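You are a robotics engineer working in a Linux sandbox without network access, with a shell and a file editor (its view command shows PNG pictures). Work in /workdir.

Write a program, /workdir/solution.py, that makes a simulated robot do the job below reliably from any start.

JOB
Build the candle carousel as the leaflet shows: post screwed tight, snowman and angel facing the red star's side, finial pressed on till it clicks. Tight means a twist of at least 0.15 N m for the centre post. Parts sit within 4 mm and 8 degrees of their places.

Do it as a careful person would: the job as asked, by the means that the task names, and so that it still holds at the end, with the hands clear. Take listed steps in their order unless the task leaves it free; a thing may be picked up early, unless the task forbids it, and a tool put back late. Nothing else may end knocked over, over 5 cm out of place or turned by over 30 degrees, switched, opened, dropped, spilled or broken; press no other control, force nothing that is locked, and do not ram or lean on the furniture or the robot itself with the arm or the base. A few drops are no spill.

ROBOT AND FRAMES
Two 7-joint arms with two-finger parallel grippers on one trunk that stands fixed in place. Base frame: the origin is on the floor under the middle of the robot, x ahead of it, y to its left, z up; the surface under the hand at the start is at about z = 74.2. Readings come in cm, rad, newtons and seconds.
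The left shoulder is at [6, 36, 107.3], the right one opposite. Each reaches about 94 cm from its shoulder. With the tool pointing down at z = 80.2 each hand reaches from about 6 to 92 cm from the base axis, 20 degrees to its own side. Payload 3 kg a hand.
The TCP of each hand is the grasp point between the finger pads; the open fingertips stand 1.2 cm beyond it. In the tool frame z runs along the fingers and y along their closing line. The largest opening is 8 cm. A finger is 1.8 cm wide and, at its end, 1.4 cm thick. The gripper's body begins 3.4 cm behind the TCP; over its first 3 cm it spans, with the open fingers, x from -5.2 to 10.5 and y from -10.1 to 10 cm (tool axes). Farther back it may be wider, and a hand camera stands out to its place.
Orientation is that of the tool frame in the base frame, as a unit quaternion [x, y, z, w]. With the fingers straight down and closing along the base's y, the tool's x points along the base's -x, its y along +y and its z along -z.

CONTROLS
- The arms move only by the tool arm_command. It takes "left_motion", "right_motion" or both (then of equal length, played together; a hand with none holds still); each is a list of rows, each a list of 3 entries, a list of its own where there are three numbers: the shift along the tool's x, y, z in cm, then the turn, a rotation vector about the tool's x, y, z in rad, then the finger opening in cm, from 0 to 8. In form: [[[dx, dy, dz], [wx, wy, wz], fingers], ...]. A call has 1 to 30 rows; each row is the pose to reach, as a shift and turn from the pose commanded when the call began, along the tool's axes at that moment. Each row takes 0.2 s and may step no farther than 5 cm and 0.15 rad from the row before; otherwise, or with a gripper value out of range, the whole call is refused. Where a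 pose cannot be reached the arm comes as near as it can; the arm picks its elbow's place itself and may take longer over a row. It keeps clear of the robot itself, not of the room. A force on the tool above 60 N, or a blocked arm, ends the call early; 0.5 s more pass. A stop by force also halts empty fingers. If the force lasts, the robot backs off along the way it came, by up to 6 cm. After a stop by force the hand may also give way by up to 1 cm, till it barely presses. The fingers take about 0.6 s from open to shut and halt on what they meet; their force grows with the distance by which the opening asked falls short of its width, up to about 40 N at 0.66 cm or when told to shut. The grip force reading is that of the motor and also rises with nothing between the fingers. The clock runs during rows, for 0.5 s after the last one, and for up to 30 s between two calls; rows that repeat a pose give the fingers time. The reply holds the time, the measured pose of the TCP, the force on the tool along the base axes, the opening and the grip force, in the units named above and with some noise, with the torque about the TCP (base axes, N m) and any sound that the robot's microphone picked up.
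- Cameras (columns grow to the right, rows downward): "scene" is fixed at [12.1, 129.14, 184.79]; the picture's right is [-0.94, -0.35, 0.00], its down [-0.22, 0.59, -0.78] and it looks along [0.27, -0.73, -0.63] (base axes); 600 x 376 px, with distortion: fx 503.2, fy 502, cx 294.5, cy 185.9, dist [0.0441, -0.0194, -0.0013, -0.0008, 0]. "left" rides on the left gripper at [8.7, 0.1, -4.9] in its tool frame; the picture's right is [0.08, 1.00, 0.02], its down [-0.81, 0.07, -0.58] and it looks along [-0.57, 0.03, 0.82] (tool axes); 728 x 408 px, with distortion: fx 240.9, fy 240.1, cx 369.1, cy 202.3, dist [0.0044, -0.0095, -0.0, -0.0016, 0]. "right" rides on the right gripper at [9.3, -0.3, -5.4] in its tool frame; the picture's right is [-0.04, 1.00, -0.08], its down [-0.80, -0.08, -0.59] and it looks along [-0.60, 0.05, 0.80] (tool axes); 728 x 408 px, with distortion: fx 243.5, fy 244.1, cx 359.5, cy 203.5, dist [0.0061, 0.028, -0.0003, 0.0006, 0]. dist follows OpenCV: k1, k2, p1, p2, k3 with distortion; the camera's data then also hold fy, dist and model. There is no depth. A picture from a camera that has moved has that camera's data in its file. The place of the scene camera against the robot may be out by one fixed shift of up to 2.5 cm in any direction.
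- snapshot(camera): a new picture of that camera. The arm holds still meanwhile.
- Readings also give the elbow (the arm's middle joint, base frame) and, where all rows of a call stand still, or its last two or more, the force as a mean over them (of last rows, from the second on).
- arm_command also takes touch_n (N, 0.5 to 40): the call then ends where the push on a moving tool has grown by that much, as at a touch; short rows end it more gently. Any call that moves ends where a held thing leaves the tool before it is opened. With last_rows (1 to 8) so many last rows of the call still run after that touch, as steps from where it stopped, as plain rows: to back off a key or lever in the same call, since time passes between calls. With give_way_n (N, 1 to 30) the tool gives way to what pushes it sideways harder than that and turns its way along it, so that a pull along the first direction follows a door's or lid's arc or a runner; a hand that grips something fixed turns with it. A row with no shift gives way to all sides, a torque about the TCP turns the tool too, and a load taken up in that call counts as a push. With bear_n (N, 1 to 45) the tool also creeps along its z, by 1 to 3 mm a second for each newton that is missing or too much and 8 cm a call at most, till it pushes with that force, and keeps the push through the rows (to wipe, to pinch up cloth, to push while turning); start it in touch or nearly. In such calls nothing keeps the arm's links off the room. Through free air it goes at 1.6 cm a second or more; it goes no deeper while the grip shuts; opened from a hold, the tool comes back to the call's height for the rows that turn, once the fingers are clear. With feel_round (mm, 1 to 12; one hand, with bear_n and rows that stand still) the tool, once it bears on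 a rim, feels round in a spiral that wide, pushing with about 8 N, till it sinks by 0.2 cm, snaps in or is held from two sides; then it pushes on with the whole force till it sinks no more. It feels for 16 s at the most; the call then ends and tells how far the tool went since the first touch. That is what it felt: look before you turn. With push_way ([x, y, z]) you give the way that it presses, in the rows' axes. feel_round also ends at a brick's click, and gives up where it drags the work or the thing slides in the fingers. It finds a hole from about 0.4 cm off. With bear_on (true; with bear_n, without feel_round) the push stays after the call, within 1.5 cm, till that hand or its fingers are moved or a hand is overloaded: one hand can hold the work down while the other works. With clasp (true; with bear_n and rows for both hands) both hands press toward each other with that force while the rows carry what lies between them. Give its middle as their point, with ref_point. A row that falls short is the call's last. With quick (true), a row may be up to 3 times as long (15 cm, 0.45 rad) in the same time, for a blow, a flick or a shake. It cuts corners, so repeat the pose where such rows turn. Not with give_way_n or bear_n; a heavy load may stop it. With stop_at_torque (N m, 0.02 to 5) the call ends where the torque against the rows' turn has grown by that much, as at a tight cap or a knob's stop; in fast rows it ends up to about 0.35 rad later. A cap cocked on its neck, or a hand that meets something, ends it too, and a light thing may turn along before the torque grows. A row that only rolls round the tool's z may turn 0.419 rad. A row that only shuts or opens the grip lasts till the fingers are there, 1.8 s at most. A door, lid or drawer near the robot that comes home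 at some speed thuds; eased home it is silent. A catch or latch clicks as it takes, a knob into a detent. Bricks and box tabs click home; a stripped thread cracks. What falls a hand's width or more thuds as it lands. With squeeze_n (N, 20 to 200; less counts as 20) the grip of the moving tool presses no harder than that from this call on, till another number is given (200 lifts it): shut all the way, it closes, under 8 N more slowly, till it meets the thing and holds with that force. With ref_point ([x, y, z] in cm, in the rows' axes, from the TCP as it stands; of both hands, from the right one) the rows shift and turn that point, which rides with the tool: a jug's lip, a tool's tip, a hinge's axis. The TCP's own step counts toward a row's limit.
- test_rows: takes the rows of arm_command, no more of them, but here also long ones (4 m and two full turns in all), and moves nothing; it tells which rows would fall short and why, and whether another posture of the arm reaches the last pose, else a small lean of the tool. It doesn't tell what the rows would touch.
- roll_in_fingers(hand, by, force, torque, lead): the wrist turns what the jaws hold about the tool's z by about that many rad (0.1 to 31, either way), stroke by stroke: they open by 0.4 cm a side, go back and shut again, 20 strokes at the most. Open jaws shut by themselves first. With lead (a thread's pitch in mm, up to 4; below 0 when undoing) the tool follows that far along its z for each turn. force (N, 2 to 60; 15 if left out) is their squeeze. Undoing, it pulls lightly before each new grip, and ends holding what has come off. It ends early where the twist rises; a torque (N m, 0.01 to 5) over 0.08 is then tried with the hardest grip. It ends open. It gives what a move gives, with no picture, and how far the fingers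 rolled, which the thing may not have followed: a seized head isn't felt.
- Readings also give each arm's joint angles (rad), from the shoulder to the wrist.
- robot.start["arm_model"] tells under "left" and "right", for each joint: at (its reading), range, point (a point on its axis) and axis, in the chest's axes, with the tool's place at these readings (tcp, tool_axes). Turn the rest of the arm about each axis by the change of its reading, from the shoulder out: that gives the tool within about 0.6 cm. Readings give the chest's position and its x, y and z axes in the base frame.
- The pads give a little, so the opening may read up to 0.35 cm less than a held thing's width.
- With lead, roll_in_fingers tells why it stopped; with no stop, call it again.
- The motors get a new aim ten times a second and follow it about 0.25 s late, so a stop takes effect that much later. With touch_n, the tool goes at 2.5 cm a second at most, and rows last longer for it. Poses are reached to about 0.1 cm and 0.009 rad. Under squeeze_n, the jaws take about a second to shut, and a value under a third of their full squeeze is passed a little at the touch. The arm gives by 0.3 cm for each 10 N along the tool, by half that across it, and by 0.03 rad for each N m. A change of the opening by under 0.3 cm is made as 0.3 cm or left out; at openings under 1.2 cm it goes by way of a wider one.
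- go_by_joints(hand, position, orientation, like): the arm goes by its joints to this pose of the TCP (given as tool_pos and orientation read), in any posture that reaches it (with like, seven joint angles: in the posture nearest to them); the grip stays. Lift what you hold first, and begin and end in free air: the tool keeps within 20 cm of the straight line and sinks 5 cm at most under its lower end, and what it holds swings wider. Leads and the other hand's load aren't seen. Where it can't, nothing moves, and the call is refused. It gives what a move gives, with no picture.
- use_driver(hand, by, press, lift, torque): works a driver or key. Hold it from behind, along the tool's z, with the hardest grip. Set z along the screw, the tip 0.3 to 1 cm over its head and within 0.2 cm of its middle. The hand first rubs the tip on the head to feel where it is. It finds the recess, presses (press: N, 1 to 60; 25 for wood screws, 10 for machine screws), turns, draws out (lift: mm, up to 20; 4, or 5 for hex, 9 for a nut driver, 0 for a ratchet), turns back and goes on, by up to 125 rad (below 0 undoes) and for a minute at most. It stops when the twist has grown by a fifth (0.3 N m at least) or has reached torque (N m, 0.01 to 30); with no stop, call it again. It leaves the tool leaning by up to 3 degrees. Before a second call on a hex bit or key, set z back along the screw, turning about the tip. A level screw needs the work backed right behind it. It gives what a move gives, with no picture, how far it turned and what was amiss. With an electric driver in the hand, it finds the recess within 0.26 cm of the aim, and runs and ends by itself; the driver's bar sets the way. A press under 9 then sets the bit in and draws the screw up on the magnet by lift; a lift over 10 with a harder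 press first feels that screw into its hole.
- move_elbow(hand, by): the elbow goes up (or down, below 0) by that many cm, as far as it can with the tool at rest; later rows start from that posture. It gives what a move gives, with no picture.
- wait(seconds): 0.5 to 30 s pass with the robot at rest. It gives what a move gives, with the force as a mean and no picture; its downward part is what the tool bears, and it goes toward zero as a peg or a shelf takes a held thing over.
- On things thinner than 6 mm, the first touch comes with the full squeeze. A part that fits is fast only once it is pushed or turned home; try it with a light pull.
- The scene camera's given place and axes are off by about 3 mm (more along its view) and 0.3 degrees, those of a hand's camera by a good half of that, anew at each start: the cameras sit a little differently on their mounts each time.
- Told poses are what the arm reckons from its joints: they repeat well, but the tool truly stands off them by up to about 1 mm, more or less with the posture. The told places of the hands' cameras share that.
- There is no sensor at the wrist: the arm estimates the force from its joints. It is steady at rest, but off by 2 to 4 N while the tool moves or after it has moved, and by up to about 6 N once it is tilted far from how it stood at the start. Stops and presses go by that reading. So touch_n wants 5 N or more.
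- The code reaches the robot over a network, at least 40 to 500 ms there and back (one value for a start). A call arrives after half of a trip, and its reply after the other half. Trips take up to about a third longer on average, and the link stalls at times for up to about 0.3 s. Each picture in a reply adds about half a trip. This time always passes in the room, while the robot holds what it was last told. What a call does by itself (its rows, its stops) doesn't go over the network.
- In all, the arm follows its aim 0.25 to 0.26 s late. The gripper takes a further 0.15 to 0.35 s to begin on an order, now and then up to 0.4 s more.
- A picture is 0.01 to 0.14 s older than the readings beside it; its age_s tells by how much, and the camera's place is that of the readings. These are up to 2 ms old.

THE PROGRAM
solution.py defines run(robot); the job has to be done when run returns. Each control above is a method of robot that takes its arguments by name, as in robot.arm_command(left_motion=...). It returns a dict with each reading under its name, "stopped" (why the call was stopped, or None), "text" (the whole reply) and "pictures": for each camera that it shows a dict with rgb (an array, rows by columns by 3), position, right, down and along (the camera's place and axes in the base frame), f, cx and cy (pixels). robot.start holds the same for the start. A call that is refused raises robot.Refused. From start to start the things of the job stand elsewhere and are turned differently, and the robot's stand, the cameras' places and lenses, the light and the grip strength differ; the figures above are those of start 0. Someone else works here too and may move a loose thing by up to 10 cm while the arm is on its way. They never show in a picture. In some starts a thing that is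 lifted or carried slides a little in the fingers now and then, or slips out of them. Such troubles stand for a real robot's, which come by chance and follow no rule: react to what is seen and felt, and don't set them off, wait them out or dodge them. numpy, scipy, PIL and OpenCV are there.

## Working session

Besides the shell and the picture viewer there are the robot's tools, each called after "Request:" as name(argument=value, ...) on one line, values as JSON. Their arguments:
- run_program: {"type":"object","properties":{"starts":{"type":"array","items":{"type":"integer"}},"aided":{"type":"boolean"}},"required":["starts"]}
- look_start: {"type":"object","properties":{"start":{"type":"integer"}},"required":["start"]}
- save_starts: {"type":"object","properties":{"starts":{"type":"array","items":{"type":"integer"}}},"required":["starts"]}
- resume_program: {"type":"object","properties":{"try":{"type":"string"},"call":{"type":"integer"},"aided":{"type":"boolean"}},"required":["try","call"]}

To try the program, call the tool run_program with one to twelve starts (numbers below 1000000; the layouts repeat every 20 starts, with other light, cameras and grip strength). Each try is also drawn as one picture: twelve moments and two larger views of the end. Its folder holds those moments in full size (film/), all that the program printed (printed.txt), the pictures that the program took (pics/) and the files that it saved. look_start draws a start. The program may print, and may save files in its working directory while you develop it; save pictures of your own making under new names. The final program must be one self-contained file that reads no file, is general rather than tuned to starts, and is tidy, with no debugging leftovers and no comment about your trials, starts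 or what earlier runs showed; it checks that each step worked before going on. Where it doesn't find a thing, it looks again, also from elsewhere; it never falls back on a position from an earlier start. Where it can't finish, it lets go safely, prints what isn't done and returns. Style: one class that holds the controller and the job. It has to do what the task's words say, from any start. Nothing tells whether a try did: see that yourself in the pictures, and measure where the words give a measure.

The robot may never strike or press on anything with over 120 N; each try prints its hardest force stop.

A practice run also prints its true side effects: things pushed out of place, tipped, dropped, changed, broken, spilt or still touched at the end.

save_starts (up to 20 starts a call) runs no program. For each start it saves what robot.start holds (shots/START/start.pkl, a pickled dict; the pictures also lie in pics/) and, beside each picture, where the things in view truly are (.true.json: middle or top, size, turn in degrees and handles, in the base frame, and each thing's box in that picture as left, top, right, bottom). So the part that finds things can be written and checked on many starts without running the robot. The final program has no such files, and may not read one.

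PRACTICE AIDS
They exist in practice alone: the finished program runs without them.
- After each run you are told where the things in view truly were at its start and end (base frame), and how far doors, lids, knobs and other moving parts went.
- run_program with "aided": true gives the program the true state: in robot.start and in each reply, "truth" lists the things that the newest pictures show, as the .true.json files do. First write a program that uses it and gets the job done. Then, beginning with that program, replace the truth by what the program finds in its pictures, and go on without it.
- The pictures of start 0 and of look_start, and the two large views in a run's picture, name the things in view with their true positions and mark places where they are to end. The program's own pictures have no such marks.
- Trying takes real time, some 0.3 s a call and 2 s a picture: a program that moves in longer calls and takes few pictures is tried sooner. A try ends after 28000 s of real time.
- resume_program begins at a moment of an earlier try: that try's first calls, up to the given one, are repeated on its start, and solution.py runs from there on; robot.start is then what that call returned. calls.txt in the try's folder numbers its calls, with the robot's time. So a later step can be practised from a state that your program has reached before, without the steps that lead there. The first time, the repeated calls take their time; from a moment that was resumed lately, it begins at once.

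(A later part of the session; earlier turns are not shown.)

View /tmp/a.png

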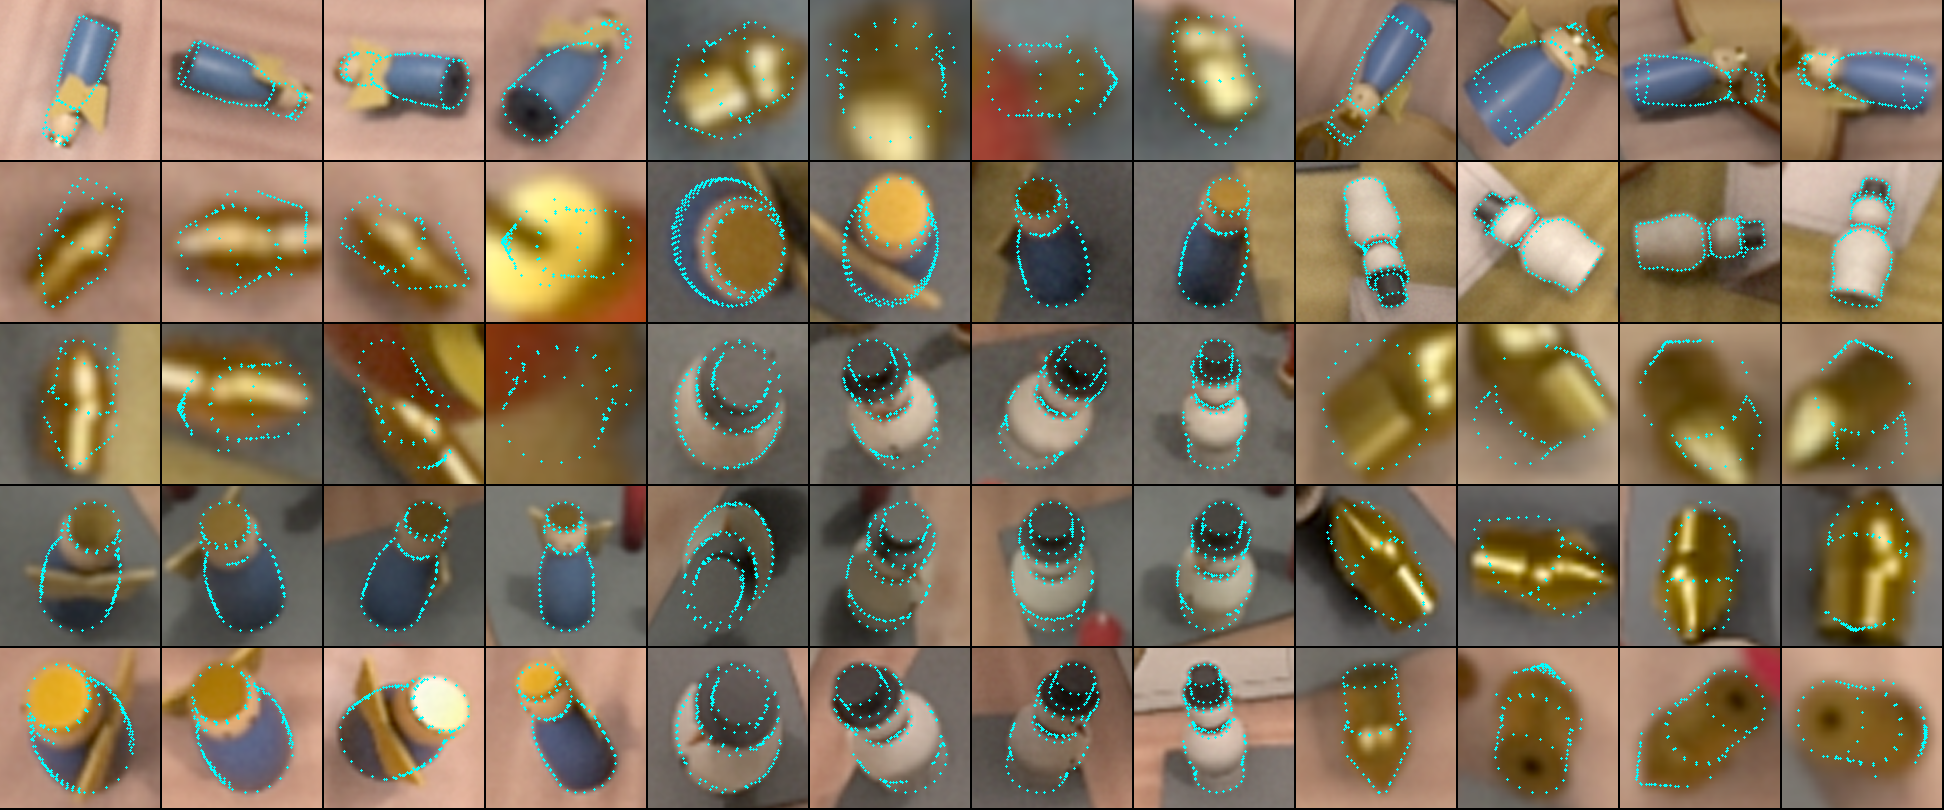

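```bash
cd /workdir && ls -la . src dev && cat src/00_head.py src/10_shapes.py
```

```text
.:
total 48
drwxr-xr-x  8 agent agent 4096 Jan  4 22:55 .
drwxr-xr-x 22 root  root  4096 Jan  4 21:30 ..
drwxr-xr-x  2 agent agent 4096 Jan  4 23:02 dev
drwxr-xr-x  2 agent agent 4096 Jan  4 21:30 pics
drwxr-xr-x 21 agent agent 4096 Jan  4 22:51 runs
drwxr-xr-x 42 agent agent 4096 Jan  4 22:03 shots
-rw-r--r--  1 agent agent 9531 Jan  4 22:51 solution.py
drwxr-xr-x  2 agent agent 4096 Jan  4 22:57 src
drwxr-xr-x  3 agent agent 4096 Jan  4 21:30 start0
-rw-r--r--  1 agent agent  474 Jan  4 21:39 summ.py

dev:
total 56
drwxr-xr-x 2 agent agent 4096 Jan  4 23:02 .
drwxr-xr-x 8 agent agent 4096 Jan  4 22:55 ..
-rw-r--r-- 1 agent agent 1877 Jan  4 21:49 cam.py
-rw-r--r-- 1 agent agent  337 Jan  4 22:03 data.py
-rw-r--r-- 1 agent agent 2672 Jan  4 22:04 kin.py
-rw-r--r-- 1 agent agent 1960 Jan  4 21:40 lib0.py
-rw-r--r-- 1 agent agent 3507 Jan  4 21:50 lib1.py
-rw-r--r-- 1 agent agent 9024 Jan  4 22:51 lib2.py
-rw-r--r-- 1 agent agent  731 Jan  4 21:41 mont.py
-rw-r--r-- 1 agent agent  269 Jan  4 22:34 pr.sh
-rw-r--r-- 1 agent agent 2266 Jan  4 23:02 t.py
-rw-r--r-- 1 agent agent  958 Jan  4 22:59 tsurvey.py

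src:
total 56
drwxr-xr-x 2 agent agent  4096 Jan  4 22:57 .
drwxr-xr-x 8 agent agent  4096 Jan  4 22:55 ..
-rw-r--r-- 1 agent agent   353 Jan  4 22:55 00_head.py
-rw-r--r-- 1 agent agent  9150 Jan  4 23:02 10_shapes.py
-rw-r--r-- 1 agent agent  4621 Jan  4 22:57 15_arm.py
-rw-r--r-- 1 agent agent 22876 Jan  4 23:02 20_vision.py
"""Builds the candle carousel. Lengths are in cm; the parts' drawings are for a base 20 cm across."""
import itertools
from types import SimpleNamespace

import cv2
import numpy as np
from scipy import ndimage
from scipy.spatial.transform import Rotation

UP = np.array([0.0, 0.0, 1.0])
DOWN = np.diag([-1.0, 1.0, -1.0])
SIDE = {"left": 1, "right": -1}

# Turned bodies, foot first, piece by piece: colour and (height, radius) points.
PROFILES = {
    "base": [("wood", [(0, 10), (0.65, 10)]), ("red", [(0.65, 10.02), (1.65, 10.02)]),
             ("wood", [(1.65, 10), (2.1, 10), (2.3, 9.8)]), ("brass", [(2.3, 1.3), (2.75, 1.3)]),
             ("brass", [(2.75, 0.38), (3.9, 0.38)])],
    "post": [("wood", [(0, 0.9), (9.4, 0.9)]), ("red", [(9.4, 0.9), (9.9, 1.3), (13.1, 1.3), (13.6, 0.9)]),
             ("brass", [(13.6, 0.9), (14.9, 0.9)]), ("brass", [(14.9, 0.25), (19, 0.25)])],
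    "tree": [("green", [(0, 1.35), (1.1, 1.35)]), ("green", [(1.1, 1.6), (2.4, 1.6), (3.4, 1.0)]),
             ("green", [(3.45, 1.27), (4.3, 1.27), (5.3, 0.6)]), ("green", [(5.35, 0.85), (7, 0.05)])],
    "angel": [("blue", [(0, 1.3), (1.5, 1.3), (2.7, 1.25), (3.8, 1.0), (4.5, 0.65)]),
              ("wood", [(4.5, 0.6), (5.0, 0.9), (5.6, 0.9), (5.9, 0.7)]), ("brass", [(5.9, 0.75), (6.2, 0.75)])],
    "snowman": [("white", [(0, 1.3), (1, 1.3), (1.8, 1.55), (2.7, 1.55), (3.5, 0.9)]),
                ("red", [(3.5, 0.9), (3.85, 0.9)]), ("white", [(3.85, 0.8), (4.2, 1.05), (5.1, 1.05), (5.4, 0.8)]),
                ("black", [(5.4, 1.13), (5.6, 1.13)]), ("black", [(5.6, 0.73), (6.6, 0.73)])],
    "candle": [("red", [(0, 0.7), (6.4, 0.7), (7, 0.25)])],
    "fan": [("wood", [(0, 1.6), (0.9, 1.6)]), ("red", [(0.9, 1.05), (2.8, 1.05)])],
    "finial": [("brass", [(0, 0.8), (1.3, 0.8)]), ("brass", [(1.3, 0.85), (1.6, 1.03), (1.9, 1.03), (3.4, 0.05)])],
}
DECK = 2.3
PEGS = {"tree": (0, 5.2), "angel": (4.85, -1.05), "snowman": (-4.85, -1.05)}
PEG_TOP, STUD_TOP, CUP_TOP, BOSS_TOP = 3.5, 3.9, 3.8, 2.75
CUPS = [(5.75, 5.75), (-5.75, 5.75), (-5.75, -5.75), (5.75, -5.75)]
STAR = (0, -7.0)
WING = [(0, 4.1), (1.9, 4.9), (1.4, 2.6), (0.6, 2.6)]
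WING_Y = 1.0
FACE = [(0, -1.15, 4.6), (0, -1.25, 4.6), (0, -1.35, 4.6), (0, -1.58, 2.05), (0, -1.57, 2.75), (0.35, -1.02, 4.9), (-0.35, -1.02, 4.9)]
# Colours as log brightness against the table, log red over green and log yellow over blue.
PALETTE = {"red": (-0.65, 0.9, 0.7), "green": (-0.65, -0.28, 0.3), "blue": (-0.6, -0.11, -0.25),
           "white": (0.15, 0.12, 0.21), "black": (-1.25, 0.12, 0.17), "brass": (-0.4, 0.33, 1.0),
           "wood": (-0.1, 0.3, 0.6), "board": (-0.5, 0.04, 0.09), "table": (0, 0.26, 0.44),
           "shadow": (-0.55, 0.26, 0.44)}
COLOURS = list(PALETTE)
# The colour by which a part is first spotted, and its height on the part.
KEYS = {"post": ("red", 11.5), "tree": ("green", 2.8), "angel": ("blue", 2.0), "snowman": ("white", 2.5),
        "candle": ("red", 3.4), "fan": ("red", 1.9), "finial": ("brass", 1.4)}


def unit(v):
    return v / np.maximum(np.linalg.norm(v, axis=-1, keepdims=True), 1e-9)


def turn(vector):
    return Rotation.from_rotvec(vector).as_matrix()


def spun(angle):
    return turn(np.multiply.outer(angle, UP))


def wrapped(angle):
    return (angle + np.pi) % (2 * np.pi) - np.pi


def heading(v):
    return np.arctan2(v[..., 1], v[..., 0])


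def swing(a, b):
    """The shortest rotation that takes direction a to direction b."""
    normal = np.cross(a, b)
    return turn(unit(normal) * np.arctan2(np.linalg.norm(normal, axis=-1), np.sum(a * b, -1))[..., None])


def rays(count, shift=0.0):
    a = (np.arange(count) + shift) * 2 * np.pi / count
    return np.stack([np.cos(a), np.sin(a), 0 * a], 1)


def lathe(colour, profile, around=24, step=0.25):
    """Skin samples of a turned piece, as rows of place, normal and colour."""
    rows = []
    for (z0, r0), (z1, r1) in zip(profile, profile[1:]):
        length = np.hypot(z1 - z0, r1 - r0)
        count = max(1, round(length / step))
        for f in (np.arange(count) + 0.5) / count:
            out = rays(around, 0.618 * len(rows))
            place = out * (r0 + f * (r1 - r0)) + UP * (z0 + f * (z1 - z0))
            normal = (out * (z1 - z0) - UP * (r1 - r0)) / length
            rows.append(np.c_[place, normal, np.full(around, COLOURS.index(colour))])
    return np.vstack(rows)


def patch(colour, places, normal):
    return np.array([[*place, *normal, COLOURS.index(colour)] for place in places], float)


def ring(colour, z, r):
    """Samples of a round edge, as rows of place, tangent and the colour that ends there."""
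    out = rays(int(22 * r ** 0.7))
    return np.c_[out * r + UP * z, np.cross(UP, out), np.full(len(out), COLOURS.index(colour))]


def seam(colour, corners, step=0.2):
    rows = []
    for a, b in zip(np.array(corners, float), np.array(corners, float)[1:]):
        count = max(2, round(np.linalg.norm(b - a) / step))
        rows += [np.r_[a + (b - a) * k / count, unit(b - a), COLOURS.index(colour)] for k in range(1, count)]
    return np.array(rows)


def put(rows, place, rot=np.eye(3)):
    return np.c_[rows[:, :3] @ rot.T + place, rows[:, 3:6] @ rot.T, rows[:, 6:]]


def drawing(kind):
    """A part's model: the skin and edges of its turned body, and those of the marks that tell its facing."""
    pieces = PROFILES[kind]
    around, step = {"base": (48, 0.5), "post": (28, 0.4)}.get(kind, (28, 0.2))
    skin = [lathe(colour, points, around, step) for colour, points in pieces]
    ends = {p: colour for colour, points in sorted(pieces, key=lambda piece: -COLOURS.index(piece[0]))
            for p in (points[0], points[-1])}
    edges = [ring(colour, z, r) for (z, r), colour in ends.items() if r > 0.2]
    marks, lines = [np.zeros((0, 7))], [np.zeros((0, 7))]
    if kind == "base":
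        for name, peg in PEGS.items():
            marks.append(patch(PROFILES[name][0][0], np.r_[rays(8) * 0.9, rays(12) * 1.25] + (*peg, DECK), UP))
            lines.append(put(ring(PROFILES[name][0][0], DECK, 1.6), (*peg, 0)))
        for cup in CUPS:
            lines += [put(ring("brass", z, r), (*cup, 0)) for z, r in ((CUP_TOP, 1.17), (DECK, 1.17))]
            marks.append(put(lathe("brass", [(DECK, 1.17), (CUP_TOP, 1.17)], step=0.4), (*cup, 0)))
        star = rays(10, 2.5) * np.tile([1.6, 0.66], 5)[:, None]
        marks.append(patch("red", np.r_[star * 0.3, star * 0.6] + (*STAR, DECK), UP))
        lines.append(seam("red", np.r_[star, star[:1]] + (*STAR, DECK), 0.3))
    if kind == "angel":
        for sign, face in itertools.product((1, -1), (1, -1)):
            spots = [(0.3, 3.3), (0.4, 3.9), (0.8, 3.0), (0.8, 3.6), (0.9, 4.2), (1.2, 2.9), (1.3, 3.5), (1.4, 4.0), (1.6, 4.5)]
            marks.append(patch("brass", [(sign * x, WING_Y + 0.1 * face, z) for x, z in spots], (0, face, 0)))
        lines += [seam("brass", [(sign * x, WING_Y, z) for x, z in WING]) for sign in (1, -1)]
    if kind == "snowman":
        marks.append(put(lathe("red", [(1.05, 0.17), (1.55, 0.02)], 12, 0.08), UP * 4.6, turn([np.pi / 2, 0, 0])))
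    z, r = np.array([p for _, points in pieces for p in points], float).T
    plain = COLOURS.index("brass" if kind == "base" else "wood")
    painted = [rows for rows in (marks[1:] if kind == "base" else skin) if rows[0, 6] != plain]
    paint = [rows[(np.arange(90 // len(painted)) * 0.618 % 1 * len(rows)).astype(int)] for rows in painted]
    return SimpleNamespace(paint=np.vstack(paint), skin=np.vstack(skin), edges=np.vstack(edges), marks=np.vstack(marks),
                           lines=np.vstack(lines), z=z + 1e-6 * np.arange(len(z)), r=r, height=z[-1])


MODELS = {kind: drawing(kind) for kind in PROFILES}


def thing_at(kind, foot, rot, scale, faced=False):
    """A part in the room; faced says that its turn about its own axis is known."""
    return SimpleNamespace(kind=kind, foot=np.array(foot, float), rot=rot, scale=scale, faced=faced or kind == "base")


def on(thing, points):
    return np.asarray(points, float) * thing.scale @ thing.rot.T + thing.foot


def balls_of(thing, step=0.7):
    """Balls (x, y, z, radius) that fill a part."""
    model = MODELS[thing.kind]
    z = np.linspace(0.5, model.height - 0.4, round(model.height / step))
    rows = np.c_[np.outer(z, UP), np.interp(z, model.z, model.r)]
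    if thing.kind == "base":
        rows = np.array([(*cup, CUP_TOP - 0.7, 1.35) for cup in CUPS] + [(0, 0, BOSS_TOP - 0.6, 1.4)]
                        + [(*peg, PEG_TOP - 0.3, 0.4) for peg in PEGS.values()] + [(0, 0, STUD_TOP - 0.3, 0.45)])
    if thing.kind == "fan":
        rows = np.r_[rows, np.c_[np.r_[rays(20) * 6.9, rays(12) * 4.3] + 0.7 * UP, np.full(32, 1.4)]]
    if thing.kind == "angel":
        tips = np.array([(x * sign, WING_Y, z) for x, z in ((1.5, 4.4), (1.1, 3.2)) for sign in (1, -1)])
        rows = np.r_[rows, np.c_[tips, np.full(4, 0.65)] if thing.faced else [(0, 0, 4.3, 2.1)]]
    return np.c_[on(thing, rows[:, :3]), rows[:, 3] * thing.scale]


def all_balls(things):
    return np.vstack([np.zeros((0, 4))] + [balls_of(thing) for thing in things])


def screens(things):
    """Balls for what these things hide from a camera."""
    return all_balls([thing for thing in things if thing.kind != "base"])


def ball_gaps(points, balls):
    return (np.linalg.norm(points[..., None, :] - balls[:, :3], axis=-1) - balls[:, 3]).min(-1, initial=99)


def middle_of(thing):
    return on(thing, UP * MODELS[thing.kind].height / 2)


def stands(thing):
    return thing.rot[2, 2] > 0.95
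```

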